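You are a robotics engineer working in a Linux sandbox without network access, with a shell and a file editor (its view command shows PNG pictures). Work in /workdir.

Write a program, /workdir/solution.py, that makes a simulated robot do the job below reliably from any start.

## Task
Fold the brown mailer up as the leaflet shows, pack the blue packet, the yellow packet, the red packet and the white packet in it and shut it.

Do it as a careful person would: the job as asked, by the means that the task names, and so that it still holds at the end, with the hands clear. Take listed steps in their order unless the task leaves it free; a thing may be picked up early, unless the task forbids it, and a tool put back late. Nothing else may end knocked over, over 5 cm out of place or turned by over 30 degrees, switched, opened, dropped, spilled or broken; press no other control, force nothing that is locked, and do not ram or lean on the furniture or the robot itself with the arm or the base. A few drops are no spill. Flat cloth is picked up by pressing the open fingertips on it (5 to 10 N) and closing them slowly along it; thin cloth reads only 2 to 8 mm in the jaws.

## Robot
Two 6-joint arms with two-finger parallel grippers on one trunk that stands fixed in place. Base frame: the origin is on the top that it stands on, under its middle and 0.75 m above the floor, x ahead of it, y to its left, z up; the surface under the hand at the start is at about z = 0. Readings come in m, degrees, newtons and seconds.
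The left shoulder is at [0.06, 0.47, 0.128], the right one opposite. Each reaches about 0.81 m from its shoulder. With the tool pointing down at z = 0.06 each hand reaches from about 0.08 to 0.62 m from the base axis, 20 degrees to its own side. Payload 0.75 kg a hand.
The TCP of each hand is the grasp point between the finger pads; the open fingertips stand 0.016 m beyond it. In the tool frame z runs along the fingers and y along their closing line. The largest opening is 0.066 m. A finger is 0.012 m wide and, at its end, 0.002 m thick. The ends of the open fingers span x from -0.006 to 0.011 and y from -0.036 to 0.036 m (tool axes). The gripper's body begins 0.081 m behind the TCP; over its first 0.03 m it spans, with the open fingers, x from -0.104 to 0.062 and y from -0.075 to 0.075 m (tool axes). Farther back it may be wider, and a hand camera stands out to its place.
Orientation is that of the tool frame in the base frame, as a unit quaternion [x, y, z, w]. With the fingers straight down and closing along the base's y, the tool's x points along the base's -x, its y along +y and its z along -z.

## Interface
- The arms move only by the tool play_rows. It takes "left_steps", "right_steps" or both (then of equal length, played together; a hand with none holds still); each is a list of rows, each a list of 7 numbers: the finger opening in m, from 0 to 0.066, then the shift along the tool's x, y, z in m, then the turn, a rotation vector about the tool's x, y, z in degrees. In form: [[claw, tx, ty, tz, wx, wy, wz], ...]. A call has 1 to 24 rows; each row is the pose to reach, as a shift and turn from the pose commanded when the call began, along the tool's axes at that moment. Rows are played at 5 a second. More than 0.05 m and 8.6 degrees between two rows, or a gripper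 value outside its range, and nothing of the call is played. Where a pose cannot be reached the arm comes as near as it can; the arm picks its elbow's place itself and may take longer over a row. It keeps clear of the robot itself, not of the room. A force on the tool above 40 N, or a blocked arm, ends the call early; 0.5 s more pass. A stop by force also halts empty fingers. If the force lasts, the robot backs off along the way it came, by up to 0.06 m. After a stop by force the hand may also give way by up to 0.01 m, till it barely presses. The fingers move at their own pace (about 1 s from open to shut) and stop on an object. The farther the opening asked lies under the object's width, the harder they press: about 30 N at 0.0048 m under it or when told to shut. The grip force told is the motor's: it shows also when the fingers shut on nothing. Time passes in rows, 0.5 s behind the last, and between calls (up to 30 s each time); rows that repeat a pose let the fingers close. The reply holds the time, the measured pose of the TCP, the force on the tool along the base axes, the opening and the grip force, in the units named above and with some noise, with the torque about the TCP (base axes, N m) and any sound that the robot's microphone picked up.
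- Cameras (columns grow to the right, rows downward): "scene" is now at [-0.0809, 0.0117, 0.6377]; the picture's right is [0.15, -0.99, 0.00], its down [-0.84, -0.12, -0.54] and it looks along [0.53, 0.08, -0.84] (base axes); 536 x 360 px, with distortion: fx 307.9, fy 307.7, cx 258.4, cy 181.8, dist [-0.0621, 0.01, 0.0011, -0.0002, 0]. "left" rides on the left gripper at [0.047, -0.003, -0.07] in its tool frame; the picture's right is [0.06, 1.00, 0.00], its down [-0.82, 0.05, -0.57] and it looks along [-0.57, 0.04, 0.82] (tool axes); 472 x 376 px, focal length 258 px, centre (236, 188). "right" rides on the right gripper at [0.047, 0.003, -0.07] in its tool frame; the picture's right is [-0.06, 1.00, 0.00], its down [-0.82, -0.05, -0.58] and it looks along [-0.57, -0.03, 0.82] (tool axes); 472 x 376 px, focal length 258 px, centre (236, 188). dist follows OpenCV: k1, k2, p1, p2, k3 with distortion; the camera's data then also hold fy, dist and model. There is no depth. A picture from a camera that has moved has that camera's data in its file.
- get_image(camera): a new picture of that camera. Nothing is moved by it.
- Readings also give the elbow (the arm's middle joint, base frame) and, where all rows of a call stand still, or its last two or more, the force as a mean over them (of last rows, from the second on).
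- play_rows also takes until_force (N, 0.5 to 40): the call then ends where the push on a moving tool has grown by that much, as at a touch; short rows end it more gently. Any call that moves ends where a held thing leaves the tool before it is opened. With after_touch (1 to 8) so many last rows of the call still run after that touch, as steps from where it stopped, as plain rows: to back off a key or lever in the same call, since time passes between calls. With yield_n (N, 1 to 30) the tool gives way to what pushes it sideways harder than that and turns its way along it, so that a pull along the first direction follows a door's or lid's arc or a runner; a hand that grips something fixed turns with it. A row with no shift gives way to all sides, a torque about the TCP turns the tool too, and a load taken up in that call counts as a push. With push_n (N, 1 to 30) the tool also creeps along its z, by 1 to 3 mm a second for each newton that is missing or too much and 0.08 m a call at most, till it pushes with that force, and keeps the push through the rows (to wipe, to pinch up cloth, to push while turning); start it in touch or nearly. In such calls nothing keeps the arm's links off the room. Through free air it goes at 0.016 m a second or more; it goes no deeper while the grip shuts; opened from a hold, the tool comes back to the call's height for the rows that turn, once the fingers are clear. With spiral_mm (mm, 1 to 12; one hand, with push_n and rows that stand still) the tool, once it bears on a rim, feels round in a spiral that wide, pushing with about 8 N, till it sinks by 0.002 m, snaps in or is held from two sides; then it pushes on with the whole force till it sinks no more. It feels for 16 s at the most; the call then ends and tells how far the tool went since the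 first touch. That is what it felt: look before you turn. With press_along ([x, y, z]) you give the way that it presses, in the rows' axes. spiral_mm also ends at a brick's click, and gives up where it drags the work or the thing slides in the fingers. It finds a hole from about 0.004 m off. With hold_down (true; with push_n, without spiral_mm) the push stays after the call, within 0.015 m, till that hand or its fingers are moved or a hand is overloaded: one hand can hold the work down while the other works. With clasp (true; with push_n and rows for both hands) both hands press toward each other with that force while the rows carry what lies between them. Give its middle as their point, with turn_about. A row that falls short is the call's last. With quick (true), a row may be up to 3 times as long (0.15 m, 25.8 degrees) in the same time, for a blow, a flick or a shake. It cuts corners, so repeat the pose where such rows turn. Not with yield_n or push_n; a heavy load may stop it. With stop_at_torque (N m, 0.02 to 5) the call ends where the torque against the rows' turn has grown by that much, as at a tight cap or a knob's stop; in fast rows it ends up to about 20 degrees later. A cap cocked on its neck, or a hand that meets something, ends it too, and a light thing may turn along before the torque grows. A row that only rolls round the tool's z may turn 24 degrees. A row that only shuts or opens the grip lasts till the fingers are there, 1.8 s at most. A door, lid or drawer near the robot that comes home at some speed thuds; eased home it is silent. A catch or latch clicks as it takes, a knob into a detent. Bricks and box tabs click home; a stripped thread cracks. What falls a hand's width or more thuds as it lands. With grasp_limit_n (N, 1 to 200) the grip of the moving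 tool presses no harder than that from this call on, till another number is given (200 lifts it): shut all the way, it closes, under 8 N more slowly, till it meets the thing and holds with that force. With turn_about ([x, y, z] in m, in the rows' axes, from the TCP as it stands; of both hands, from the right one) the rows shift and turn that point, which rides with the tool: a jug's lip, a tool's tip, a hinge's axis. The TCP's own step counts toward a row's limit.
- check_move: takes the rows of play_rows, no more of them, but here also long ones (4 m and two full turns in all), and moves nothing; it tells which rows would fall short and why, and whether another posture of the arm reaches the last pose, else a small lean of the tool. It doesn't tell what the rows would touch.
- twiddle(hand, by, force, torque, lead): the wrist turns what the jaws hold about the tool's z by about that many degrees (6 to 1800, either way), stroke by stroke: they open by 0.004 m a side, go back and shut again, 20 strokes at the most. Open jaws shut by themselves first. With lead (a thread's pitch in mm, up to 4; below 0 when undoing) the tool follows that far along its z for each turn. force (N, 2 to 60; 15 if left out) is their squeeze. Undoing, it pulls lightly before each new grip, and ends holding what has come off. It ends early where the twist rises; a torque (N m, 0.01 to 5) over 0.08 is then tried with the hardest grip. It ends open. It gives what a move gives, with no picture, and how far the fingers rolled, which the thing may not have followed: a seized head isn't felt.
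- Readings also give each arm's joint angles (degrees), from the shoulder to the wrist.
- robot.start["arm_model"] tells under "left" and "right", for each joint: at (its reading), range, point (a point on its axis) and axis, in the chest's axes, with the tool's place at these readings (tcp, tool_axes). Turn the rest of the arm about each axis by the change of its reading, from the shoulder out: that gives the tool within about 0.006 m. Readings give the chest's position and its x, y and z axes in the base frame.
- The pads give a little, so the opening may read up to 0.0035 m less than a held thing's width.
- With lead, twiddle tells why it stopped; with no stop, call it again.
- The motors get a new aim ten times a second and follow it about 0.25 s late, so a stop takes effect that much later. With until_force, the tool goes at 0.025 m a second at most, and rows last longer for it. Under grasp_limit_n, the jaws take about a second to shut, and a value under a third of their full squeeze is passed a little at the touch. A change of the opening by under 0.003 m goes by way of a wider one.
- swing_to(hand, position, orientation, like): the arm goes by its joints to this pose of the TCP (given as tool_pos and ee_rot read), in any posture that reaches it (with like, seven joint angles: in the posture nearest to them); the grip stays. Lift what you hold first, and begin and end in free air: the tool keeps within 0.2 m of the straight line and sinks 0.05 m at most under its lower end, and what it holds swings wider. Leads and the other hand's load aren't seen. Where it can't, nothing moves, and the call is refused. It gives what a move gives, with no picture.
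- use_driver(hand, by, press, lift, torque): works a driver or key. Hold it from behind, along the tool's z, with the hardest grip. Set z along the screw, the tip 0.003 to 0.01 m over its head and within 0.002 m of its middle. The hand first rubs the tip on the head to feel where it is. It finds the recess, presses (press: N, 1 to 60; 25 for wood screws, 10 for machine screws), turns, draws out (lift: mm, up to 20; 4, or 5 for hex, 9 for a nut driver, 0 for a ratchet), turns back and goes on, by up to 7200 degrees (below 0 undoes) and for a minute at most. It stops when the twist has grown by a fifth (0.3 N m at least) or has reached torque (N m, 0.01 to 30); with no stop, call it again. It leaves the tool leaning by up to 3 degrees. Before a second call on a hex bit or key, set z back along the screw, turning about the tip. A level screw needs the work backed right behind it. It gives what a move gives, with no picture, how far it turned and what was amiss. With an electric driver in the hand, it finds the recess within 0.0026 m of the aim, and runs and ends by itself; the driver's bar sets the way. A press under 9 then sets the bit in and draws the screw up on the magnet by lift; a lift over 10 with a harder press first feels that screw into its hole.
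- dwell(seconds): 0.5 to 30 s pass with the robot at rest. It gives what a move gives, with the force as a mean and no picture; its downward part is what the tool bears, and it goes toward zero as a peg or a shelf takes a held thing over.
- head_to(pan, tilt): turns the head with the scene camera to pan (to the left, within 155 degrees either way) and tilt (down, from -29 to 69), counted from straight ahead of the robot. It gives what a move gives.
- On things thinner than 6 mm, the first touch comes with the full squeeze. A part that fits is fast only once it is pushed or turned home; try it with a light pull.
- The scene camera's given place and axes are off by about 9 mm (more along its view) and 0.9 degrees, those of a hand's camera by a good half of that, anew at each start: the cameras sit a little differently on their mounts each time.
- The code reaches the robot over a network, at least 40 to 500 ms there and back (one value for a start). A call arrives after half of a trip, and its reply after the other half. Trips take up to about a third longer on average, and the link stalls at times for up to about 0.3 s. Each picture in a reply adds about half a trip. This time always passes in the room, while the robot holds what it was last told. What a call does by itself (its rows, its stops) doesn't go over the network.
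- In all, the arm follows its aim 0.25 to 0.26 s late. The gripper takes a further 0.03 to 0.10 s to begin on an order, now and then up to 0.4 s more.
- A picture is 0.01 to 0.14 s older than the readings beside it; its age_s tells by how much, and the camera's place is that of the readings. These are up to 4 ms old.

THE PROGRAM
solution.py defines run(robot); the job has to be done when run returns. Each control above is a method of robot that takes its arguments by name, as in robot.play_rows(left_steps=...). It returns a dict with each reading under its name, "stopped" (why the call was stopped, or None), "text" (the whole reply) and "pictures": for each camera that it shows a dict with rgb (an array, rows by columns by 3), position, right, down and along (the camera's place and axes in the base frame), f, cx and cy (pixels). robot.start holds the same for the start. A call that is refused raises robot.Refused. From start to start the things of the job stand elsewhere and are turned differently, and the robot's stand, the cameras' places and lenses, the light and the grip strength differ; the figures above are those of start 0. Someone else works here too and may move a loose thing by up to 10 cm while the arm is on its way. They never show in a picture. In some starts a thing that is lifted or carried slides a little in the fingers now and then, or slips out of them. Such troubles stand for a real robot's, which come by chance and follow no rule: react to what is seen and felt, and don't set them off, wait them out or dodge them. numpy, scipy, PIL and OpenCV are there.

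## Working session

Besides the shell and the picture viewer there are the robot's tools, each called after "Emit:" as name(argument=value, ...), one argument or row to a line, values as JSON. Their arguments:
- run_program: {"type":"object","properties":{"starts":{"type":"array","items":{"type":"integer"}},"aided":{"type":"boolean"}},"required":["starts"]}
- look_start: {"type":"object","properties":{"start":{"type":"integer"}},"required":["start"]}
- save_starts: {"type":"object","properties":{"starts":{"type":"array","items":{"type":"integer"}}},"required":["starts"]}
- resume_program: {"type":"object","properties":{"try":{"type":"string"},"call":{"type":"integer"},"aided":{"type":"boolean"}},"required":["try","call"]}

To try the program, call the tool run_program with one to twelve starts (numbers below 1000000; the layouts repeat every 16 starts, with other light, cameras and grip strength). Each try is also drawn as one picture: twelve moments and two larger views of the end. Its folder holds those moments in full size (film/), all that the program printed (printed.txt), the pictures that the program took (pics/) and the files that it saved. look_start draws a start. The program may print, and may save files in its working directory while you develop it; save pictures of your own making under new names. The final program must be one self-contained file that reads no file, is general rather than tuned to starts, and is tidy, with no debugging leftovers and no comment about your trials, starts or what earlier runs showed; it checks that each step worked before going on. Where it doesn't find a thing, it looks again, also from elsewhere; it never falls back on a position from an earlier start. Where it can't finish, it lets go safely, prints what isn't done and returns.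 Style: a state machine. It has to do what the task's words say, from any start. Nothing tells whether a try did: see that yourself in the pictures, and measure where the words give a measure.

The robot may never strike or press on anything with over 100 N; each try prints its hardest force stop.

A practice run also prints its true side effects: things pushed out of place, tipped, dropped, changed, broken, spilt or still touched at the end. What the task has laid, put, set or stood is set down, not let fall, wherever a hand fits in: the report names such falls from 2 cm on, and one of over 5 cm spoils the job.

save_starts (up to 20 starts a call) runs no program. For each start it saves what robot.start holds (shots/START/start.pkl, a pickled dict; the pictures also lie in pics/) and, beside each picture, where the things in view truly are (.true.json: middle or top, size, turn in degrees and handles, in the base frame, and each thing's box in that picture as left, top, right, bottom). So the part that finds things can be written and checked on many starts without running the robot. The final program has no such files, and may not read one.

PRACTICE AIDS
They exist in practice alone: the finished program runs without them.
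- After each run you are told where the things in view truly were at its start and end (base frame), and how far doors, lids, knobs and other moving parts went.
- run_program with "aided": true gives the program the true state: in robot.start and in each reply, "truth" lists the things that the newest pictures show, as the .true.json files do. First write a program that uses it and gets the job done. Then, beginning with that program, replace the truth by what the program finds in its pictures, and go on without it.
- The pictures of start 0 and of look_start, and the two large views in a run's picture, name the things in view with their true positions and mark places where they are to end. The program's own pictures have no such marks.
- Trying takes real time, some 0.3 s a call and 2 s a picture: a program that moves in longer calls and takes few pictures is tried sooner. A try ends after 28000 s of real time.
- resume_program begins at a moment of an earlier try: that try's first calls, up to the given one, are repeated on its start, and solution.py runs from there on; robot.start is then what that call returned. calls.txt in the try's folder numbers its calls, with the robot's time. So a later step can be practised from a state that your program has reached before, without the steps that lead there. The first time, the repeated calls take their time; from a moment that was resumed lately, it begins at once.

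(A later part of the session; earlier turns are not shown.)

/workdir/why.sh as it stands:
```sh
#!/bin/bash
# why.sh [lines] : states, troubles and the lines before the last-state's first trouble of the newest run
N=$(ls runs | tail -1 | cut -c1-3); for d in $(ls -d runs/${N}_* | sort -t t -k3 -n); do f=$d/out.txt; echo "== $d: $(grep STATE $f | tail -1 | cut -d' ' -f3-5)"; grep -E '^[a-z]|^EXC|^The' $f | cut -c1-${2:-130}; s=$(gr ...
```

Emit:
run_program(
  starts=[0,6,7,8,10,11],
  aided=true,
)

```text
start 0: the program ran to its end; ended at 1261 s after 519 calls; force stops 0; side effects: none; picture: runs/075_start0/film.png
truly, at the start (base frame, m): brown mailer middle [0.141, 0.218, 0.002], turned -96.0 degrees; blue packet middle [0.536, 0.188, 0.008], turned -158.0 degrees; brown mailer inside top [0.145, 0.217, 0.003], turned -96.0 degrees; yellow packet middle [0.277, -0.032, 0.008], turned -87.0 degrees; red packet middle [0.482, 0.345, 0.008], turned 49.0 degrees; white packet middle [0.112, -0.126, 0.008], turned -33.0 degrees; leaflet middle [0.494, -0.56, 0.133], turned -90.0 degrees; large grey hook middle [0.301, -0.376, 0.005], turned -10.0 degrees; brown mailer left back ear middle [0.251, 0.342, 0.002], turned to 0.0 degrees (shut 90.0, open 0.0); brown mailer left lid wing middle [0.348, 0.319, 0.002], turned to 0.0 degrees (shut 90.0, open 0.0); brown mailer left wall top middle [0.158, 0.392, 0.002], turned to 0.0 degrees (shut 90.0, open 0.0); brown mailer left outer wall middle [0.155, 0.357, 0.002], turned to 0.0 degrees (shut 90.0, open 0.0); brown mailer left inner wall middle [0.162, 0.426, 0.002], turned to 0.0 degrees (shut 90.0, open 0.0); white neck cover middle [0.275, -0.26, 0.007], turned -78.0 degrees; brown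 mailer back wall middle [0.239, 0.208, 0.002], turned to -0.0 degrees (shut 90.0, open 0.0); brown mailer lid middle [0.335, 0.199, 0.002], turned to -0.0 degrees (shut 90.0, open 0.0)
truly, at the end (base frame, m): white neck cover middle [0.275, -0.26, 0.007], turned -78.0 degrees; wide steel spring middle [0.2, -0.235, 0.01], turned -70.0 degrees; black grip pad middle [0.195, -0.305, 0.004], turned -105.0 degrees; large grey hook middle [0.301, -0.376, 0.005], turned -10.0 degrees; brown mailer right wall top middle [0.23, -0.018, 0.065], turned to 82.3 degrees (shut 90.0, open 0.0); white hanger lever middle [0.094, -0.216, 0.004], turned -85.0 degrees; leaflet middle [0.493, -0.117, 0.133], turned -88.0 degrees; brown mailer right outer wall middle [0.23, -0.022, 0.033], turned to 89.6 degrees (shut 90.0, open 0.0); brown mailer left wall top middle [0.238, 0.192, 0.065], turned to 83.9 degrees (shut 90.0, open 0.0); blue hanger jaw middle [0.074, -0.293, 0.012], turned -96.0 degrees; brown mailer right inner wall middle [0.23, -0.014, 0.034], turned to 97.0 degrees (shut 90.0, open 0.0); teal dryer arm middle [0.475, 0.548, 0.008], turned -173.0 degrees; brown mailer right front ear middle [0.19, -0.017, 0.035], turned to 89.5 degrees (shut 90.0, open 0.0); brown mailer left outer wall middle [0.238, 0.195, 0.033], turned to 89.6 degrees (shut 90.0, open 0.0); brown mailer left inner wall middle [0.238, 0.188, 0.034], turned to 95.4 degrees (shut 90.0, open 0.0); brown mailer left lid wing middle [0.237, 0.184, 0.039], turned to 89.7 degrees (shut 90.0, open 0.0)
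truly, parts that move: brown mailer left back ear turns from 90 (shut) to 0 (open) degrees: 0 at the start, 0 to 170.3 on the way, 89.6 at the end; brown mailer left lid wing turns from 90 (shut) to 0 (open) degrees: 0 at the start, 0 to 172 on the way, 89.7 at the end; brown mailer left wall top turns from 90 (shut) to 0 (open) degrees: 0 at the start, 0 to 88.2 on the way, 83.9 at the end; brown mailer left outer wall turns from 90 (shut) to 0 (open) degrees: 0 at the start, 0 to 90.4 on the way, 89.6 at the end; brown mailer left inner wall turns from 90 (shut) to 0 (open) degrees: 0 at the start, 0 to 109.2 on the way, 95.4 at the end; brown mailer back wall turns from 90 (shut) to 0 (open) degrees: -0 at the start, -0.6 to 140.4 on the way, 91.2 at the end; brown mailer lid turns from 90 (shut) to 0 (open) degrees: -0 at the start, -2.5 to 90.8 on the way, 90.8 at the end; brown mailer tuck flap turns from 90 (shut) to 0 (open) degrees: -0 at the start, -1.8 to 116 on the way, 88.7 at the end

start 6: the program ran to its end; ended at 1271 s after 468 calls; force stops 4, the hardest at 61 N; side effects: none; picture: runs/075_start6/film.png
truly, at the start (base frame, m): brown mailer middle [0.096, 0.266, 0.002], turned -92.0 degrees; blue packet middle [0.499, 0.289, 0.008], turned 32.0 degrees; brown mailer inside top [0.1, 0.266, 0.003], turned -92.0 degrees; yellow packet middle [0.257, 0.033, 0.008], turned -13.0 degrees; red packet middle [0.455, 0.384, 0.008], turned -107.0 degrees; white packet middle [0.227, -0.085, 0.008], turned -3.0 degrees; leaflet middle [0.494, -0.56, 0.133], turned -90.0 degrees; large grey hook middle [0.301, -0.376, 0.005], turned -10.0 degrees; white neck cover middle [0.275, -0.26, 0.007], turned -78.0 degrees; brown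 mailer left lid wing middle [0.297, 0.379, 0.002], turned to 0.0 degrees (shut 90.0, open 0.0); black grip pad middle [0.195, -0.305, 0.004], turned -105.0 degrees; brown mailer tuck flap middle [0.383, 0.254, 0.002], turned to -0.0 degrees (shut 90.0, open 0.0); brown mailer lid middle [0.29, 0.258, 0.002], turned to -0.0 degrees (shut 90.0, open 0.0); brown mailer left back ear middle [0.198, 0.397, 0.002], turned to 0.0 degrees (shut 90.0, open 0.0); wide steel spring middle [0.2, -0.235, 0.01], turned -70.0 degrees; teal dryer arm middle [0.475, 0.548, 0.008], turned -173.0 degrees
truly, at the end (base frame, m): brown mailer middle [0.231, 0.073, 0.002], turned -93.0 degrees; blue packet middle [0.499, 0.289, 0.008], turned 32.0 degrees; brown mailer inside top [0.235, 0.073, 0.003], turned -93.0 degrees; yellow packet middle [0.437, 0.485, 0.008], turned 3.0 degrees; red packet middle [0.35, 0.451, 0.008], turned 177.0 degrees; white packet middle [0.492, 0.418, 0.008], turned 29.0 degrees; white neck cover middle [0.275, -0.26, 0.007], turned -78.0 degrees; wide steel spring middle [0.2, -0.235, 0.01], turned -70.0 degrees; brown mailer right lid wing middle [0.296, -0.051, 0.131], turned to 0.1 degrees (shut 90.0, open 0.0); black grip pad middle [0.195, -0.305, 0.004], turned -105.0 degrees; large grey hook middle [0.301, -0.376, 0.005], turned -10.0 degrees; brown mailer left lid wing middle [0.309, 0.189, 0.131], turned to 0.5 degrees (shut 90.0, open 0.0); brown mailer tuck flap middle [0.307, 0.069, 0.222], turned to -0.4 degrees (shut 90.0, open 0.0); brown mailer right wall top middle [0.225, -0.032, 0.065], turned to 81.9 degrees (shut 90.0, open 0.0); white hanger lever middle [0.094, -0.216, 0.004], turned -85.0 degrees; brown mailer right back ear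 middle [0.263, -0.034, 0.033], turned to 89.6 degrees (shut 90.0, open 0.0)
truly, parts that move: brown mailer left lid wing turns from 90 (shut) to 0 (open) degrees: 0 at the start, 0 to 1.2 on the way, 0.5 at the end; brown mailer tuck flap turns from 90 (shut) to 0 (open) degrees: -0 at the start, -1.6 to 1.4 on the way, -0.4 at the end; brown mailer lid turns from 90 (shut) to 0 (open) degrees: -0 at the start, -0.8 to 0.7 on the way, -0.3 at the end; brown mailer left back ear turns from 90 (shut) to 0 (open) degrees: 0 at the start, 0 to 169.6 on the way, 88.3 at the end; brown mailer left outer wall turns from 90 (shut) to 0 (open) degrees: 0 at the start, 0 to 90.4 on the way, 47.8 at the end; brown mailer back wall turns from 90 (shut) to 0 (open) degrees: -0 at the start, -3.3 to 140.6 on the way, 87.8 at the end; brown mailer right lid wing turns from 90 (shut) to 0 (open) degrees: 0 at the start, -2.7 to 0.2 on the way, 0.1 at the end; brown mailer right back ear turns from 90 (shut) to 0 (open) degrees: 0 at the start, -31.7 to 164.1 on the way, 89.6 at the end

start 7: the program ran to its end; ended at 1080 s after 423 calls; force stops 0; side effects: none; picture: runs/075_start7/film.png
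truly, at the start (base frame, m): brown mailer middle [0.171, 0.279, 0.002], turned -70.0 degrees; blue packet middle [0.4, 0.167, 0.008], turned -12.0 degrees; brown mailer inside top [0.175, 0.28, 0.003], turned -70.0 degrees; yellow packet middle [0.346, -0.116, 0.008], turned 27.0 degrees; red packet middle [0.531, 0.369, 0.008], turned -47.0 degrees; white packet middle [0.111, -0.073, 0.008], turned 41.0 degrees; leaflet middle [0.494, -0.56, 0.133], turned -90.0 degrees; large grey hook middle [0.301, -0.376, 0.005], turned -10.0 degrees; brown mailer lid middle [0.355, 0.344, 0.002], turned to -0.0 degrees (shut 90.0, open 0.0); brown mailer back wall middle [0.264, 0.312, 0.002], turned to -0.0 degrees (shut 90.0, open 0.0); white neck cover middle [0.275, -0.26, 0.007], turned -78.0 degrees; brown mailer left lid wing middle [0.316, 0.458, 0.002], turned to 0.0 degrees (shut 90.0, open 0.0); brown mailer left back ear middle [0.217, 0.438, 0.002], turned to 0.0 degrees (shut 90.0, open 0.0); brown mailer tuck flap middle [0.442, 0.375, 0.002], turned to -0.0 degrees (shut 90.0, open 0.0); black grip pad middle [0.195, -0.305, 0.004], turned -105.0 degrees; white hanger frame middle [0.157, -0.56, 0.01], turned -90.0 degrees
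truly, at the end (base frame, m): brown mailer middle [0.267, 0.087, 0.002], turned -84.0 degrees; blue packet middle [0.493, 0.49, 0.008], turned 2.0 degrees; brown mailer inside top [0.271, 0.088, 0.003], turned -84.0 degrees; yellow packet middle [0.364, 0.528, 0.008], turned 46.0 degrees; red packet middle [0.531, 0.369, 0.008], turned -47.0 degrees; white packet middle [0.402, 0.455, 0.008], turned 32.0 degrees; white neck cover middle [0.275, -0.26, 0.007], turned -78.0 degrees; wide steel spring middle [0.2, -0.235, 0.01], turned -70.0 degrees; brown mailer left lid wing middle [0.359, 0.219, 0.125], turned to 1.0 degrees (shut 90.0, open 0.0); brown mailer right inner wall middle [0.281, -0.038, 0.077], turned to 62.0 degrees (shut 90.0, open 0.0); brown mailer right wall top middle [0.284, -0.061, 0.053], turned to 27.8 degrees (shut 90.0, open 0.0); brown mailer right lid wing middle [0.386, -0.021, 0.125], turned to 0.1 degrees (shut 90.0, open 0.0); brown mailer left inner wall middle [0.244, 0.295, 0.003], turned to 0.2 degrees (shut 90.0, open 0.0); black grip pad middle [0.195, -0.305, 0.004], turned -105.0 degrees; large grey hook middle [0.301, -0.376, 0.005], turned -10.0 degrees; brown mailer right outer wall middle [0.281, -0.04, 0.026], turned to 50.3 degrees (shut 90.0, open 0.0)
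truly, parts that move: brown mailer lid turns from 90 (shut) to 0 (open) degrees: -0 at the start, -0.8 to 0.7 on the way, -0.8 at the end; brown mailer back wall turns from 90 (shut) to 0 (open) degrees: -0 at the start, -0.6 to 140.1 on the way, 85.7 at the end; brown mailer left lid wing turns from 90 (shut) to 0 (open) degrees: 0 at the start, 0 to 1.1 on the way, 1 at the end; brown mailer left back ear turns from 90 (shut) to 0 (open) degrees: 0 at the start, -1.2 to 169.7 on the way, 67.9 at the end; brown mailer tuck flap turns from 90 (shut) to 0 (open) degrees: -0 at the start, -2.1 to 0.7 on the way, -1 at the end; brown mailer left outer wall turns from 90 (shut) to 0 (open) degrees: 0 at the start, 0 to 2.6 on the way, 0.8 at the end; brown mailer right lid wing turns from 90 (shut) to 0 (open) degrees: 0 at the start, 0 to 0.1 on the way, 0.1 at the end; brown mailer right back ear turns from 90 (shut) to 0 (open) degrees: 0 at the start, -31 to 166.4 on the way, 85.3 at the end

start 8: the program ran to its end; ended at 1142 s after 439 calls; force stops 0; side effects: none; picture: runs/075_start8/film.png
truly, at the start (base frame, m): brown mailer middle [0.185, 0.199, 0.002], turned 97.0 degrees; blue packet middle [0.505, 0.399, 0.008], turned -85.0 degrees; brown mailer inside top [0.181, 0.198, 0.003], turned 97.0 degrees; yellow packet middle [0.167, -0.12, 0.008], turned 136.0 degrees; red packet middle [0.362, 0.032, 0.008], turned 59.0 degrees; white packet middle [0.31, -0.111, 0.008], turned 47.0 degrees; leaflet middle [0.494, -0.56, 0.133], turned -90.0 degrees; large grey hook middle [0.301, -0.376, 0.005], turned -10.0 degrees; white neck cover middle [0.275, -0.26, 0.007], turned -78.0 degrees; brown mailer front wall middle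 [0.282, 0.211, 0.002], turned to 0.0 degrees (shut 90.0, open 0.0); brown mailer right front ear middle [0.264, 0.345, 0.002], turned to -0.0 degrees (shut 90.0, open 0.0); black grip pad middle [0.195, -0.305, 0.004], turned -105.0 degrees; white hanger frame middle [0.157, -0.56, 0.01], turned -90.0 degrees; small grey hook middle [0.28, -0.708, 0.006], turned 10.0 degrees; brown mailer right outer wall middle [0.168, 0.338, 0.002], turned to 0.0 degrees (shut 90.0, open 0.0); brown mailer right wall top middle [0.163, 0.372, 0.002], turned to 0.0 degrees (shut 90.0, open 0.0)
truly, at the end (base frame, m): brown mailer middle [0.253, 0.071, 0.002], turned -84.0 degrees; blue packet middle [0.505, 0.399, 0.008], turned -85.0 degrees; brown mailer inside top [0.257, 0.071, 0.003], turned -84.0 degrees; yellow packet middle [0.369, 0.563, 0.008], turned 52.0 degrees; red packet middle [0.44, 0.469, 0.008], turned 0.0 degrees; white packet middle [0.345, 0.451, 0.008], turned 32.0 degrees; white neck cover middle [0.275, -0.26, 0.007], turned -78.0 degrees; wide steel spring middle [0.2, -0.235, 0.01], turned -70.0 degrees; brown mailer right inner wall middle [0.267, -0.057, 0.078], turned to 62.0 degrees (shut 90.0, open 0.0); brown mailer right wall top middle [0.27, -0.078, 0.053], turned to 23.0 degrees (shut 90.0, open 0.0); brown mailer right lid wing middle [0.371, -0.037, 0.125], turned to 0.3 degrees (shut 90.0, open 0.0); brown mailer left lid wing middle [0.345, 0.203, 0.125], turned to 0.6 degrees (shut 90.0, open 0.0); black grip pad middle [0.195, -0.305, 0.004], turned -105.0 degrees; brown mailer left inner wall middle [0.23, 0.279, 0.003], turned to -0.1 degrees (shut 90.0, open 0.0); large grey hook middle [0.301, -0.376, 0.005], turned -10.0 degrees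; brown mailer right outer wall middle [0.267, -0.057, 0.026], turned to 50.3 degrees (shut 90.0, open 0.0)
truly, parts that move: brown mailer front wall turns from 90 (shut) to 0 (open) degrees: 0 at the start, 0 to 144.8 on the way, 85.8 at the end; brown mailer right front ear turns from 90 (shut) to 0 (open) degrees: -0 at the start, -35.6 to 171.7 on the way, 87.9 at the end; brown mailer right outer wall turns from 90 (shut) to 0 (open) degrees: 0 at the start, 0 to 90 on the way, 50.3 at the end; brown mailer right wall top turns from 90 (shut) to 0 (open) degrees: 0 at the start, 0 to 68.8 on the way, 23 at the end; brown mailer right inner wall turns from 90 (shut) to 0 (open) degrees: 0 at the start, 0 to 111.7 on the way, 62 at the end; brown mailer right back ear turns from 90 (shut) to 0 (open) degrees: 0 at the start, -30.4 to 169.3 on the way, 88.3 at the end; brown mailer left front ear turns from 90 (shut) to 0 (open) degrees: -0 at the start, -20.9 to 171.7 on the way, 68.3 at the end; brown mailer left outer wall turns from 90 (shut) to 0 (open) degrees: 0 at the start, 0 to 3.7 on the way, 0.8 at the end

start 10: the program ran to its end; ended at 6 s after 5 calls; force stops 0; side effects: none; picture: runs/075_start10/film.png
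truly, at the start (base frame, m): brown mailer middle [0.07, 0.288, 0.002], turned -78.0 degrees; blue packet middle [0.463, 0.284, 0.008], turned 138.0 degrees; brown mailer inside top [0.074, 0.289, 0.003], turned -78.0 degrees; yellow packet middle [0.101, -0.052, 0.008], turned -168.0 degrees; red packet middle [0.348, -0.103, 0.008], turned 82.0 degrees; white packet middle [0.489, 0.156, 0.008], turned 58.0 degrees; brown mailer right back ear middle [0.193, 0.177, 0.002], turned to 0.0 degrees (shut 90.0, open 0.0); brown mailer right inner wall middle [0.114, 0.084, 0.002], turned to 0.0 degrees (shut 90.0, open 0.0); brown mailer right lid wing middle [0.287, 0.211, 0.002], turned to 0.0 degrees (shut 90.0, open 0.0); brown mailer right wall top middle [0.107, 0.117, 0.002], turned to 0.0 degrees (shut 90.0, open 0.0); brown mailer right outer wall middle [0.099, 0.151, 0.002], turned to 0.0 degrees (shut 90.0, open 0.0); brown mailer left lid wing middle [0.237, 0.447, 0.002], turned to 0.0 degrees (shut 90.0, open 0.0); leaflet middle [0.538, -0.119, 0.133], turned -90.0 degrees; brown mailer tuck flap middle [0.351, 0.348, 0.002], turned to -0.0 degrees (shut 90.0, open 0.0); wide steel spring middle [0.2, -0.235, 0.01], turned -70.0 degrees; teal dryer arm middle [0.475, 0.548, 0.008], turned -173.0 degrees
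truly, at the end (base frame, m): brown mailer middle [0.07, 0.288, 0.002], turned -78.0 degrees; blue packet middle [0.463, 0.284, 0.008], turned 138.0 degrees; brown mailer inside top [0.074, 0.289, 0.003], turned -78.0 degrees; yellow packet middle [0.101, -0.052, 0.008], turned -168.0 degrees; red packet middle [0.348, -0.103, 0.008], turned 82.0 degrees; white packet middle [0.489, 0.156, 0.008], turned 58.0 degrees; brown mailer left lid wing middle [0.237, 0.447, 0.002], turned to 0.0 degrees (shut 90.0, open 0.0); brown mailer tuck flap middle [0.351, 0.348, 0.002], turned to -0.0 degrees (shut 90.0, open 0.0); brown mailer lid middle [0.26, 0.329, 0.002], turned to 0.0 degrees (shut 90.0, open 0.0); brown mailer right back ear middle [0.193, 0.177, 0.002], turned to 0.0 degrees (shut 90.0, open 0.0); brown mailer left back ear middle [0.136, 0.44, 0.002], turned to 0.0 degrees (shut 90.0, open 0.0); brown mailer right inner wall middle [0.114, 0.084, 0.002], turned to 0.0 degrees (shut 90.0, open 0.0); brown mailer right lid wing middle [0.287, 0.211, 0.002], turned to 0.0 degrees (shut 90.0, open 0.0); brown mailer back wall middle [0.166, 0.309, 0.002], turned to -0.0 degrees (shut 90.0, open 0.0); brown mailer right wall top middle [0.107, 0.117, 0.002], turned to 0.0 degrees (shut 90.0, open 0.0); teal dryer arm middle [0.475, 0.548, 0.008], turned -173.0 degrees
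truly, parts that move: brown mailer right back ear turns from 90 (shut) to 0 (open) degrees: 0 at the start, 0 to 0 on the way, 0 at the end; brown mailer right inner wall turns from 90 (shut) to 0 (open) degrees: 0 at the start, 0 to 0 on the way, 0 at the end; brown mailer right lid wing turns from 90 (shut) to 0 (open) degrees: 0 at the start, 0 to 0 on the way, 0 at the end; brown mailer right wall top turns from 90 (shut) to 0 (open) degrees: 0 at the start, 0 to 0 on the way, 0 at the end; brown mailer right outer wall turns from 90 (shut) to 0 (open) degrees: 0 at the start, 0 to 0 on the way, 0 at the end; brown mailer left lid wing turns from 90 (shut) to 0 (open) degrees: 0 at the start, 0 to 0 on the way, 0 at the end; brown mailer tuck flap turns from 90 (shut) to 0 (open) degrees: -0 at the start, -0 to -0 on the way, -0 at the end; brown mailer right front ear turns from 90 (shut) to 0 (open) degrees: -0 at the start, -0 to -0 on the way, -0 at the end

start 11: the program ran to its end; ended at 968 s after 370 calls; force stops 0; side effects: none; picture: runs/075_start11/film.png
truly, at the start (base frame, m): brown mailer middle [0.165, 0.229, 0.002], turned -85.0 degrees; blue packet middle [0.563, 0.28, 0.008], turned 70.0 degrees; brown mailer inside top [0.169, 0.229, 0.003], turned -85.0 degrees; yellow packet middle [0.333, -0.043, 0.008], turned -66.0 degrees; red packet middle [0.482, 0.286, 0.011], turned -107.0 degrees; white packet middle [0.323, 0.052, 0.008], turned 69.0 degrees; leaflet middle [0.494, -0.56, 0.133], turned -90.0 degrees; large grey hook middle [0.301, -0.376, 0.005], turned -10.0 degrees; white neck cover middle [0.275, -0.26, 0.007], turned -78.0 degrees; black grip pad middle [0.195, -0.305, 0.004], turned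 -105.0 degrees; white hanger frame middle [0.157, -0.56, 0.01], turned -90.0 degrees; small grey hook middle [0.28, -0.708, 0.006], turned 10.0 degrees; brown mailer left lid wing middle [0.351, 0.365, 0.002], turned to 0.0 degrees (shut 90.0, open 0.0); brown mailer left back ear middle [0.251, 0.371, 0.002], turned to 0.0 degrees (shut 90.0, open 0.0); wide steel spring middle [0.2, -0.235, 0.01], turned -70.0 degrees; teal dryer arm middle [0.475, 0.548, 0.008], turned -173.0 degrees
truly, at the end (base frame, m): brown mailer middle [0.278, 0.07, 0.002], turned -75.0 degrees; blue packet middle [0.563, 0.28, 0.008], turned 70.0 degrees; brown mailer inside top [0.282, 0.071, 0.003], turned -75.0 degrees; yellow packet middle [0.343, 0.468, 0.008], turned 34.0 degrees; red packet middle [0.439, 0.468, 0.008], turned 179.0 degrees; white packet middle [0.501, 0.4, 0.008], turned 170.0 degrees; brown mailer right inner wall middle [0.311, -0.057, 0.08], turned to 63.0 degrees (shut 90.0, open 0.0); brown mailer right wall top middle [0.316, -0.075, 0.053], turned to 17.8 degrees (shut 90.0, open 0.0); brown mailer right outer wall middle [0.311, -0.055, 0.026], turned to 50.2 degrees (shut 90.0, open 0.0); brown mailer right front ear middle [0.263, -0.045, 0.038], turned to 86.7 degrees (shut 90.0, open 0.0); brown mailer right back ear middle [0.35, -0.022, 0.039], turned to 85.9 degrees (shut 90.0, open 0.0); brown mailer right lid wing middle [0.41, -0.02, 0.125], turned to 0.1 degrees (shut 90.0, open 0.0); brown mailer lid middle [0.378, 0.096, 0.124], turned to -0.3 degrees (shut 90.0, open 0.0); brown mailer front wall middle [0.207, 0.051, 0.032], turned to 77.2 degrees (shut 90.0, open 0.0); white neck cover middle [0.275, -0.26, 0.007], turned -78.0 degrees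; brown mailer back wall middle [0.351, 0.089, 0.032], turned to 73.2 degrees (shut 90.0, open 0.0)
truly, parts that move: brown mailer left lid wing turns from 90 (shut) to 0 (open) degrees: 0 at the start, 0 to 1.1 on the way, 1 at the end; brown mailer left back ear turns from 90 (shut) to 0 (open) degrees: 0 at the start, 0 to 170.2 on the way, 68 at the end; brown mailer left wall top turns from 90 (shut) to 0 (open) degrees: 0 at the start, 0 to 0.3 on the way, 0.2 at the end; brown mailer left inner wall turns from 90 (shut) to 0 (open) degrees: 0 at the start, 0 to 0.2 on the way, 0.1 at the end; brown mailer left outer wall turns from 90 (shut) to 0 (open) degrees: 0 at the start, 0 to 6.1 on the way, 0.4 at the end; brown mailer back wall turns from 90 (shut) to 0 (open) degrees: -0 at the start, -0.5 to 140.6 on the way, 73.2 at the end; brown mailer lid turns from 90 (shut) to 0 (open) degrees: -0 at the start, -0.7 to 0.5 on the way, -0.3 at the end; brown mailer tuck flap turns from 90 (shut) to 0 (open) degrees: -0 at the start, -2 to 0.3 on the way, -0.7 at the end
```

```bash
cd /workdir && ./why.sh 0
```

```text
== runs/075_start0: shut_lid call 495
The mailer is folded, packed and shut.
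== runs/075_start6: roll_left_wall3 call 450
spread blank: the yellow packet was not gripped
raise back wall: stopped in row 3 (left hand): the force on the tool passed its limit at 48 N (the readings are from after the sto
raise back wall: stopped in row 3 (left hand): the force on the tool passed its limit at 47 N (the readings are from after the sto
roll left wall: the tabs did not click into the floor
roll left wall: a pose was out of reach
roll left wall: a pose was out of reach
== runs/075_start7: roll_right_wall3 call 392
spread blank: the blue packet was not gripped
roll right wall: the tabs did not click into the floor
roll right wall: a pose was out of reach
roll right wall: a pose was out of reach
== runs/075_start8: roll_right_wall3 call 413
fold ears: an ear does not stay folded
roll right wall: the tabs did not click into the floor
roll right wall: a pose was out of reach
roll right wall: a pose was out of reach
== runs/075_start10: find_things3 call 4
find things: the right hand cannot reach [288.  14. 192.]
find things: the right hand cannot reach [288.  14. 190.]
find things: the right hand cannot reach [288.  14. 190.]
== runs/075_start11: roll_right_wall3 call 343
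roll right wall: the tabs did not click into the floor
roll right wall: a pose was out of reach
roll right wall: a pose was out of reach
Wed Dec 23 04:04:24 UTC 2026
```

```bash
cd /workdir && sed -n 1,100p src/c_moves.py; cat src/d_fold.py
```

```text
# ---------------------------------------------------------------- plain moves

WAIT = Step(None)
REST = {'left': grip((290, 430, 200), lean(-20, 0)), 'right': grip((260, -250, 200), lean(45, 0))}
SURVEY_POSES = {
    'left': [((240, 330, 170), -60, 0, 0), ((290, 280, 130), -130, 14, -30), ((330, 230, 150), 180, 12, -25),
             ((250, 150, 110), -60, 22, -45), ((230, 230, 140), 40, 14, 0), ((200, 300, 100), -10, 18, 0)],
    'right': [((230, -20, 170), 75, 22, 0), ((260, 50, 120), 105, 20, -35), ((190, 20, 90), 70, 5, -35),
              ((250, -10, 110), 45, 18, 45), ((220, 110, 110), 75, 35, 15), ((220, -150, 130), 95, 12, 0)]}


def require(condition, complaint):
    if not condition:
        raise Trouble(complaint)


def raised(pose, height):
    return frame(Z * height) @ pose


def above(pose, level):
    return raised(pose, max(level - pose[2, 3], 0))


def backed(pose, distance):
    return pose @ frame(-Z * distance)


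def hand_at(rig, side):
    return rig.right if side > 0 else rig.left


def tool(side, point, azimuth, tilt, housing, across=0):
    """A pose at the mailer's right side or its mirror image: the fingers lean to the azimuth, and the gripper's
    large housing stands out toward the heading given for it."""
    mirror = 0 if side > 0 else 180
    return grip(np.multiply(point, (side, 1, 1)), lean(mirror + side * azimuth, tilt, side * (azimuth - housing)), side * across)


def travel(rig, arm, pose, gap=None, level=0):
    """Goes up to the level and then straight to the pose."""
    if arm.goal[2, 3] < level - 1:
        rig.move(arm, above(arm.goal, level), speed=200)
    rig.move(arm, *[Step(p, gap) for p in arm.way_to(pose)], speed=220, twist=8)


def hover(rig, arm, pose, gap, level):
    """Goes up to the level, across, and down to just above the pose."""
    travel(rig, arm, above(pose, level), gap, level)
    rig.move(arm, raised(pose, 10), speed=200)


def trim(rig, arm):
    """Makes up for what the arm has come to rest off its goal."""
    goal = arm.goal[:3, 3]
    for _ in range(2):
        if np.linalg.norm(goal - arm.tip) > 3:
            rig.move(arm, frame(np.clip(0.6 * (goal - arm.tip), -4, 4)) @ arm.goal)


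def feel_down(rig, arm, pose):
    """Lowers the fingertips until they bear on something; returns how far above the pose that is."""
    rig.move(arm, raised(pose, 1), speed=40)
    for depth in range(1, 13, 2):
        before = arm.tip[2]
        if arm.force[2] < 14:
            rig.move(arm, raised(pose, -depth))
        if before - arm.tip[2] < 1:
            return arm.tip[2] - pose[2, 3]
    raise Trouble('the fingertips found nothing to bear on')


def press(rig, arm, pose, level=60, force=24):
    """Sets the shut fingertips down at the pose and leaves them pressing there."""
    hover(rig, arm, pose, SHUT, level)
    feel_down(rig, arm, pose)
    for _ in range(5):
        if arm.force[2] > force - 3:
            return
        rig.move(arm, Step(None, None, arm.push - Z * min(force - arm.force[2], 12) * 0.8))


def withdraw(rig, arm, distance, gap=None):
    """Backs out along the fingers."""
    rig.move(arm, Step(None, gap), WAIT, backed(arm.goal, distance))


def retire(rig, box, side):
    """Takes a hand that is free of the mailer to its place of rest: round the lid, or over it where that is tight."""
    arm = hand_at(rig, side)
    short = 190 - side * at(inv(box), arm.tip)[0]
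    if short > 0 and side < 0 and box[1, 3] > 160:
        travel(rig, arm, above(REST[arm.hand], 280), level=280)
    elif short > 0:
        rig.move(arm, frame(side * short * box[:3, 0]) @ arm.goal, speed=200)
    travel(rig, arm, REST[arm.hand], level=90)




# ---------------------------------------------------------------- holding the mailer

SLOT, WALL_CREASE, EAR_CREASE, SIDE_CREASE, EAR = 101.8, 66.5, 104.7, 108.0, 62.8


class Grip:
    """A hand that holds the mailer; hold is its pose in the mailer's frame."""

    def __init__(self, rig, side, box, hold):
        self.rig, self.arm, self.side, self.box, self.hold = rig, hand_at(rig, side), side, box, hold

    def settle(self, box):
        """Notes where the mailer has come to lie in the hand."""
        self.hold, self.box = inv(box) @ self.box @ self.hold, box

    def bear(self, force):
        self.rig.move(self.arm, Step(self.box @ self.hold, None, -Z * force), speed=40)


class SlotGrip(Grip):
    """The left hand pinches the flat floor between two of its slots, which the fingertips' corners sink into."""

    def __init__(self, rig, box, side):
        arm, hold = rig.left, rot(Z, 90 - 90 * side) @ frame((SLOT, 0, CARD)) @ lean(0, 30) @ frame(-X * 8.4)
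        hover(rig, arm, box @ hold, 62, 70)
        height = feel_down(rig, arm, box @ hold)
        aim = frame((arm.goal[:3, 3] - arm.tip) * (1, 1, 0) + Z * height) @ box
        for u in (0, -2, 2, -4, 4, -6, 6):
            def fingers(shift, gap, z=0):
                return Step(aim @ frame((u + shift, 0, z)) @ hold, gap, (z == 0) * -7 * Z)

            rig.move(arm, raised(arm.goal, 4), fingers(0, 62, 5), WAIT, WAIT, fingers(0, 62, 1), fingers(0, 62),
                     fingers(2.5, 55), fingers(-2.5, 48), *[fingers(0, 38)] * 3, speed=30)
            if 40 < arm.width < 47:
                super().__init__(rig, -1, box, frame((u, 0, height)) @ hold)
                return
        raise Trouble('the fingertips missed the slots')

    def slide(self, goal):
        self.rig.move(self.arm, *[raised(blend(self.box, goal, t) @ self.hold, 2) for t in np.linspace(0, 1, 9)], speed=80, twist=3)
        self.box = goal

    def lift(self, height):
        return raised(self.box @ self.hold, height)

    def release(self):
        self.rig.move(self.arm, self.lift(0), Step(None, 54), WAIT, WAIT, self.lift(40))


class PanelGrip(Grip):
    """A hand grips a standing panel; edge is how far the card reaches out on that hand's side."""

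    def __init__(self, rig, side, box, hold, edge, gap, level, thickness):
        super().__init__(rig, side, box, hold)
        self.edge = side * edge * X
        travel(rig, self.arm, backed(box @ hold, 70), gap, level)
        rig.move(self.arm, box @ hold, Step(None, 0), WAIT, WAIT)
        require(0.3 * thickness < self.arm.width < thickness + 4, f'the {self.arm.hand} hand missed the card')

    def lift(self, height):
        """Tips the mailer over the edge on this hand's side, so that the other side rises."""
        return self.box @ frame(self.edge, Y * self.side * height / 6) @ frame(-self.edge) @ self.hold

    def carry(self, goal):
        self.rig.move(self.arm, raised(self.box @ self.hold, 12), raised(goal @ self.hold, 12), goal @ self.hold, speed=90, twist=3)
        self.box = goal

    def release(self):
        withdraw(self.rig, self.arm, 65, 40)
        retire(self.rig, self.box, self.side)


def hold_flap(rig, box, hinge):
    return PanelGrip(rig, -1, box, hinge @ rot(X, -90) @ tool(-1, (35, 0, 163), 180, 35, 180), 240, OPEN, 280, CARD)


def hold_side(rig, box, side):
    return PanelGrip(rig, side, box, tool(side, (EAR_CREASE, -18 + 10 * side, 34), 90, 15, -90), 110, 36, 110, 3 * CARD)


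def hold_floor(rig, box, side, u=55, v=-6):
    press(rig, hand_at(rig, side), box @ tool(side, (u, v, CARD), 180, 25, -90), 110)


def leave_floor(rig, box, side):
    withdraw(rig, hand_at(rig, side), 130)
    retire(rig, box, side)


# ---------------------------------------------------------------- the front and back walls

def crease_moment(angle, length):
    """N mm that a fresh crease puts up against being folded that far."""
    return 0.0167 * length * (min(angle, 15.5 + 0.447 * angle) + 9.7)


def wall_frame(end, angle):
    return frame((0, end * WALL_CREASE, CARD / 2), Z * (90 - 90 * end)) @ rot(X, angle)


def ear_grip(box, end, angle, reach=12, load=1.0, down=0):
    """Holding the right ear of a wall that stands at the angle, from the right and above."""
    skew = np.interp(angle, (0, 45, 90, 145), (0, 27, 33 - 5 * end, 25))
    bend = np.interp(angle, (0, 45, 90, 145), (55 - 5 * end, 38 - 7 * end, 0, -37))
    back, lever = np.array([end * cos(bend) * cos(skew), sin(skew), sin(bend) * cos(skew)]), 38
    across = unit(np.cross(back, Y))
    turn = np.eye(4)
    turn[:3, :3] = np.column_stack([np.cross(back, across), across, -back])
    wall = box @ wall_frame(end, angle)
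    return Step(wall @ grip((end * EAR_CREASE, lever, 0) + reach * unit(back * (1, 0, 1)), turn), None,
                wall[:3, 2] * load * crease_moment(angle, 208) / lever - down * (wall[:3, 1] if angle > 90 else Z))


def get_under_ear(rig, lifter, end, height):
    """Slips one right finger under a wall's right ear while the other hand lifts the blank a little."""
    def scoop(reach):
        return lifter.box @ grip((EAR_CREASE + reach, end * (WALL_CREASE + 34), 4 + height / 8),
                                 lean(180, 35 + 5 * end, 90 * end), -end * OPEN / 2)

    hover(rig, rig.right, scoop(EAR + 10), OPEN, 60)
    rig.play({lifter.arm: [lifter.lift(height)], rig.right: [scoop(EAR + 10)]}, speed=30)
    rig.move(rig.right, scoop(EAR - 14))


def reach_ear(rig, box, end, angle):
    """Comes up to the right ear of a wall that stands off the table already."""
    travel(rig, rig.right, ear_grip(box, end, angle, 100).pose, 26, 100)


def grasp_ear(rig, box, end, angle=0, reach=40):
    rig.move(rig.right, ear_grip(box, end, angle, reach).pose, Step(None, 14), ear_grip(box, end, angle).pose,
             Step(None, 0), WAIT, WAIT, speed=60)
    require(0.8 < rig.right.width < 6, 'the right hand missed the ear')


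def roll_wall(rig, box, end, start, stop, **effort):
    angles = np.linspace(start, stop, int(abs(stop - start) / 12) + 2)
    rig.move(rig.right, *[ear_grip(box, end, a, **effort) for a in angles], twist=5)


def let_ear_go(rig, box, end):
    roll_wall(rig, box, end, 140, 76, load=0)
    withdraw(rig, rig.right, 75, 24)
    retire(rig, box, 1)


# ---------------------------------------------------------------- the ears and side walls

# Ear angle; the fingertips' distance from the ear's crease and from the floor; azimuth, tilt and housing.
EAR_SWEEP = {1: np.array([(-34, 48, 26, 186, 56, 204), (10, 48, 16, 186, 56, 198), (60, 45, 16, 183, 54, 200),
                          (100, 43, 19, 160, 24, 239), (170, 43, 18, 102, 23, 241)]),
             -1: np.array([(-38, 48, 28, 182, 47, 180), (10, 48, 17, 194, 47, 180), (60, 45, 17, 196, 47, 180),
                           (100, 44, 18, 199, 33, 180), (170, 44, 16, 200, 26, 180)])}


def fold_ear(rig, box, side, end, wall):
    """Sweeps the ear almost flat against its wall with the shut fingers; it springs back to square."""
    def stylus(angle):
        radius, height, *turn = (np.interp(angle, EAR_SWEEP[end][:, 0], values) for values in EAR_SWEEP[end].T[1:])
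        reach = (EAR_CREASE, height, 0) + at(rot(Y, -angle), (radius, 0, -6))
        return box @ tool(side, at(wall_frame(1, wall), reach) * (1, end, 1), *turn)

    arm = hand_at(rig, side)
    start = stylus(EAR_SWEEP[end][0, 0])
    travel(rig, arm, backed(start, 90) if end > 0 else raised(start, 75), SHUT, 100)
    rig.move(arm, start, *[stylus(a) for a in np.linspace(0, 174, 12)])
    rig.move(arm, *[stylus(a) for a in (150, 125, 100, 85)], raised(stylus(80), 80))


def view_side(rig, box, side, height):
    """A picture of one side of the mailer from close by."""
    arm = hand_at(rig, side)
    travel(rig, arm, box @ tool(side, (160 + height / 3, 10, height), 195, 15, 195), OPEN, 100)
    return rig.look(arm.hand)


def side_scoop(box, side, u, z, tilt):
    return box @ tool(side, (u, -4, z), 180, tilt, 90, -OPEN / 2)


def get_under_side(rig, lifter, side):
    arm = hand_at(rig, side)
    outside, under = (side_scoop(lifter.box, side, u, 8, 38) for u in (252, 222))
    hover(rig, arm, outside, OPEN, 110)
    rig.play({lifter.arm: [lifter.lift(27)], arm: [outside]}, speed=30)
    rig.move(arm, under)


def raise_side(rig, box, side):
    """Lifts the whole side past upright with the finger that is under it; it sinks back half way."""
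    def stylus(angle):
        u, _, z = at(frame((SIDE_CREASE, 0, CARD / 2), -Y * angle), (114, 0, -8))
        return side_scoop(box, side, u, z, 38 - angle / 11)

    arm = hand_at(rig, side)
    rig.move(arm, *[stylus(a) for a in np.linspace(12, 98, 8)])
    rig.move(arm, *[stylus(a) for a in (80, 60, 38)], side_scoop(box, side, 225, 100, 25))
    travel(rig, arm, REST[arm.hand])


def ear_rods(box, end, wall, height=0, force=0):
    """The left fingers laid across the top of one left ear, or of both (end 0), while the walls stand at that angle."""
    _, v, z = at(wall_frame(1, wall), (0, 53, 50))
    pose = box @ tool(-1, (EAR_CREASE + 2, end * v, z + height), 180, 62, 180) @ frame((-11, 0, 16))
    return Step(pose, SHUT if end else min(2 * v - 6, OPEN), -Z * force)


def press_ears(rig, box):
    """Pushes the left ears down, which draws the front and back walls upright, and keeps them so."""
    hover(rig, rig.left, ear_rods(box, -1, 65, 5).pose, SHUT, 100)
    for end in (-1, 1):
        rig.move(rig.left, *[ear_rods(box, end, *p) for p in ((65, 10), (65, 0), (75, 0), (85, 0), (78, 15))], speed=70)
    rig.move(rig.left, ear_rods(box, 0, 72, 12), WAIT, WAIT, *[ear_rods(box, 0, a, 0, 3) for a in (72, 78, 84, 88)], speed=40)
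    rig.move(rig.left, ear_rods(box, 0, 92, 0, 10))


# The tip of the inner finger, the hand's tilt and its opening. The pinch rises to lift the tabs over the floor.
HOOK = [(215, 65, 22, SHUT), (200, 65, 22, SHUT), (165, 97, 22, 20), (110, 110, 22, 45), (80, 100, 25, 55)]
CUP = [(130, 92, 55, OPEN), (108, 83, 55, OPEN), (86, 81, 40, 62)]  # for a side that is partly rolled already
CURL = [(62, 72, 25, 58), (66, 45, 10, 51)]
PINCH = [(76, 24, 0, 42), (84, 13, 0, 32), (89, 17, 0, 25), (94, 21, 0, 18), (100, 25, 0, 9), (103, 26, 0, 3)]
SINK = [(103, 21, 0, 3), (99, 16, 0, 11), (90, 14, 0, 29)]


def roll_side(rig, box, side, curled):
    """Rolls the inner wall over the ears and pinches it against the outer one, till its tabs are over the slots."""
    def fingers(u, z, tilt, gap):
        return Step(box @ tool(side, (u, -4, z), 180, tilt, -90, -gap / 2), gap)

    arm = hand_at(rig, side)
    path = [fingers(*p) for p in (CUP if curled else HOOK) + CURL]
    travel(rig, arm, backed(path[0].pose, 50), path[0].gap, 110)
    rig.move(arm, *path, speed=80, twist=4)
    for path in PINCH, SINK:
        rig.move(arm, *[fingers(*p) for p in path], WAIT, speed=25, twist=4)
    withdraw(rig, arm, 75)


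def seat_side(rig, box, side, v, force):
    """Presses the rolled wall's top, so that its tabs sink fully into the floor."""
    arm, pose = hand_at(rig, side), box @ tool(side, (103, v, 65), 180, 0, -90)
    hover(rig, arm, pose, 5, 85)
    rig.move(arm, WAIT, pose, *[Step(pose, None, -force * Z)] * 2, speed=40)
    rig.move(arm, raised(pose, 40))
```

```bash
cd /workdir && cat > seg.sh <<'E'
#!/bin/bash
# seg.sh RUN FROM TO : lines of out.txt with call numbers in the range
awk -v a=$2 -v b=$3 '{ if ($1 ~ /^[0-9]+$/) n=$1; if (n>=a && n<=b) print }' runs/$1/out.txt | cut -c1-${4:-150}
E
chmod +x seg.sh; for s in 7 0; do awk '/STATE roll_right_wall /,/^roll right|STATE roll_left/' runs/075_start$s/out.txt | awk '/raise_side/,0' | cut -c1-150; echo; done
```

```text
323  .raise_side r e1,-2,-1 F-5,-11,-2 w65.8 rfe=89 riw=6 row=89 rwt=7
324  .raise_side r e-1,0,1 F1,0,-6 w65.5 rfe=88 riw=1 row=41 rwt=1
325  .travel<raise_side r e-1,1,1 F0,1,-5 w65.5 
326  .withdraw<leave_floor l e0,0,0 F1,-1,-7 w0.0 lfe=77
327  .retire l e1,0,1 F7,-5,1 w0.0 
328  .travel<retire l e0,1,1 F-7,0,-6 w0.0 
329 LOOK roll_right_wall q265 247,87,-89 err -8.2,-1.0,0.6 lfe=86(77)
330  .travel<hover l e-1,1,-2 F1,-0,5 w0.0 
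331  .hover<press_ears l e-2,0,-2 F-0,-1,6 w0.0 
332  .press_ears l e0,1,-1 F7,-3,-6 w0.0 fw=77 lfe=76
333  .press_ears l e0,1,-1 F-0,-0,-7 w0.0 bw=72
334  .press_ears l e-1,-1,2 F-0,0,14 w29.5 bw=78 fw=78 lbe=90 lfe=79
335  .press_ears l e-1,-0,2 F-1,1,23 w20.3 bw=81 fw=84
336 LOOK roll_right_wall q235 247,86,-89 err -8.1,-1.1,0.6 lfe=86(79)
337  .roll_right_wall l e-1,-0,3 F-3,4,20 w19.2 lfe=78
338 LOOK roll_right_wall q234 248,86,-89 err -8.0,-1.3,0.7 lfe=86(78)
339  .roll_right_wall l e-0,0,2 F1,2,16 w10.7 bw=86 fw=89 lbe=89
340 LOOK roll_right_wall q231 248,86,-89 err -7.6,-1.2,0.8 lfe=86(78)
341  .travel<roll_side r e-0,-1,-1 F0,-1,4 w0.0 M257,88,2/-90/0 lfe=77
342  .roll_side r e3,1,3 F-4,-10,2 w51.0 bw=87 rbe=89 rfe=90 riw=17 row=89 rwt=98
343  .roll_side r e-1,1,1 F4,10,-5 w13.0 M257,87,6/-90/2 lbe=90 lfe=79 low=3 riw=104 rwt=71
344  .roll_side r e1,-1,-1 F-0,1,5 w28.8 M257,87,2/-90/0 lbe=88 lfe=76 low=1 riw=104
345  .withdraw<roll_side r e1,0,1 F1,2,-6 w28.8 
346  .roll_right_wall l e0,1,0 F0,0,-8 w13.5 bw=73 fw=77 lbe=86 lfe=73 rbe=86 rfe=88 riw=59 row=50 rwt=52
347  .retire l e-1,-0,1 F8,-1,-6 w13.5 
348  .travel<retire l e1,1,1 F-6,2,-5 w13.5 tf=-1
349  .travel<hover r e1,-0,0 F6,16,-0 w5.5 
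350  .hover<seat_side r e0,0,1 F0,1,6 w5.5 
351  .seat_side r e0,7,9 F1,3,23 w6.7 rbe=96 riw=63 row=56 rwt=47
352  .seat_side r e0,1,1 F1,2,-6 w5.5 rbe=85 riw=59 row=50
353  .travel<hover r e1,0,0 F-6,-12,-0 w5.5 
354  .hover<seat_side r e1,0,1 F0,-0,7 w5.7 row=49 rwt=51
355  .seat_side r e1,6,9 F2,6,29 w7.0 rbe=96 riw=66 row=55 rwt=46
356  .seat_side r e2,0,0 F1,2,-6 w5.5 rbe=85 riw=59 row=49
357  .travel<hover r e1,1,0 F6,16,-0 w5.5 
358  .hover<seat_side r e1,1,1 F0,2,7 w5.7 riw=60 rwt=51
359  .seat_side r e1,8,9 F4,10,30 w7.0 rbe=97 riw=67 row=55 rwt=45
360  .seat_side r e1,1,1 F1,2,-5 w5.5 rbe=85 rfe=85 riw=59 row=48
roll right wall: the tabs did not click into the floor

306  .raise_side r e0,-1,-0 F-4,-11,-1 w65.9 rfe=89 riw=7 row=88 rwt=8
307  .raise_side r e-1,-1,-2 F1,0,-7 w65.9 rfe=86 riw=1 row=40 rwt=1
308  .travel<raise_side r e-0,-0,1 F-1,1,-7 w65.9 
309  .withdraw<leave_floor l e-1,1,1 F-0,-1,-7 w0.0 lfe=78
310  .retire l e0,2,-0 F6,-4,0 w0.0 
311  .travel<retire l e-0,0,0 F-6,1,-6 w0.0 
312 LOOK roll_right_wall q285 236,84,-89 err -2.1,-4.8,-0.7 lfe=86(78)
313  .travel<hover l e-1,2,-3 F1,-1,5 w0.0 
314  .hover<press_ears l e-1,1,-2 F1,-1,6 w0.0 
315  .press_ears l e-2,2,-1 F4,-0,-6 w0.0 fw=76 lfe=77
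316  .press_ears l e-1,1,-0 F-1,0,-9 w0.0 bw=72
317  .press_ears l e-1,-2,2 F-1,2,16 w29.2 bw=77 lbe=90 lfe=80
318  .press_ears l e-1,-1,2 F-2,3,26 w20.7 bw=81 fw=82
319 LOOK roll_right_wall q272 236,83,-89 err -2.0,-5.1,-0.8
320  .roll_right_wall l e-0,-1,2 F1,0,21 w15.5 bw=83 fw=85 lbe=88 lfe=79 tf=-1
321 LOOK roll_right_wall q265 237,83,-89 err -1.9,-5.1,-0.7 lfe=86(79)
322  .roll_right_wall l e-0,-1,1 F-1,2,17 w10.4 bw=86 fw=88
323 LOOK roll_right_wall q271 237,83,-89 err -1.9,-5.0,-0.7 lfe=86(78)
324  .travel<roll_side r e-0,1,-1 F1,1,5 w0.0 
325  .roll_side r e2,2,3 F-4,-11,2 w50.7 bw=87 rbe=89 rfe=89 riw=16 row=88 rwt=98
326  .roll_side r e-0,-0,0 F4,12,-3 w8.5 M239,89,4/-89/2 riw=107 row=90 rwt=73
327  .roll_side r e1,-1,-3 F-2,-6,1 w29.2 M239,89,2/-89/0 fw=89 lfe=78 riw=102 rwt=77
328  .withdraw<roll_side r e2,1,1 F0,2,-6 w29.2 
329  .roll_right_wall l e-2,1,-2 F-1,0,-7 w12.9 bw=84 fw=88 lbe=86 lfe=76 riw=101 rwt=78
330  .retire l e-1,-0,-1 F8,-1,-5 w12.9 
331  .travel<retire l e-0,-1,-1 F-6,2,-7 w12.9 
332  .travel<hover r e1,1,0 F6,17,-0 w5.6 
333  .hover<seat_side r e0,1,-1 F1,0,3 w5.6 
TEXT 334 ['heard: click, click']
334  .seat_side r e0,1,0 F1,4,22 w5.6 fw=84 riw=99 rwt=80
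335  .seat_side r e0,-1,0 F2,1,-7 w5.6 M239,87,2/-89/0
336  .retire r e-0,2,1 F4,12,1 w5.6 
337  .travel<retire r e-0,-0,-0 F0,2,-7 w5.6 
337 STATE roll_left_wall call 337 M239,87,2/-89/0 rwt=80
```

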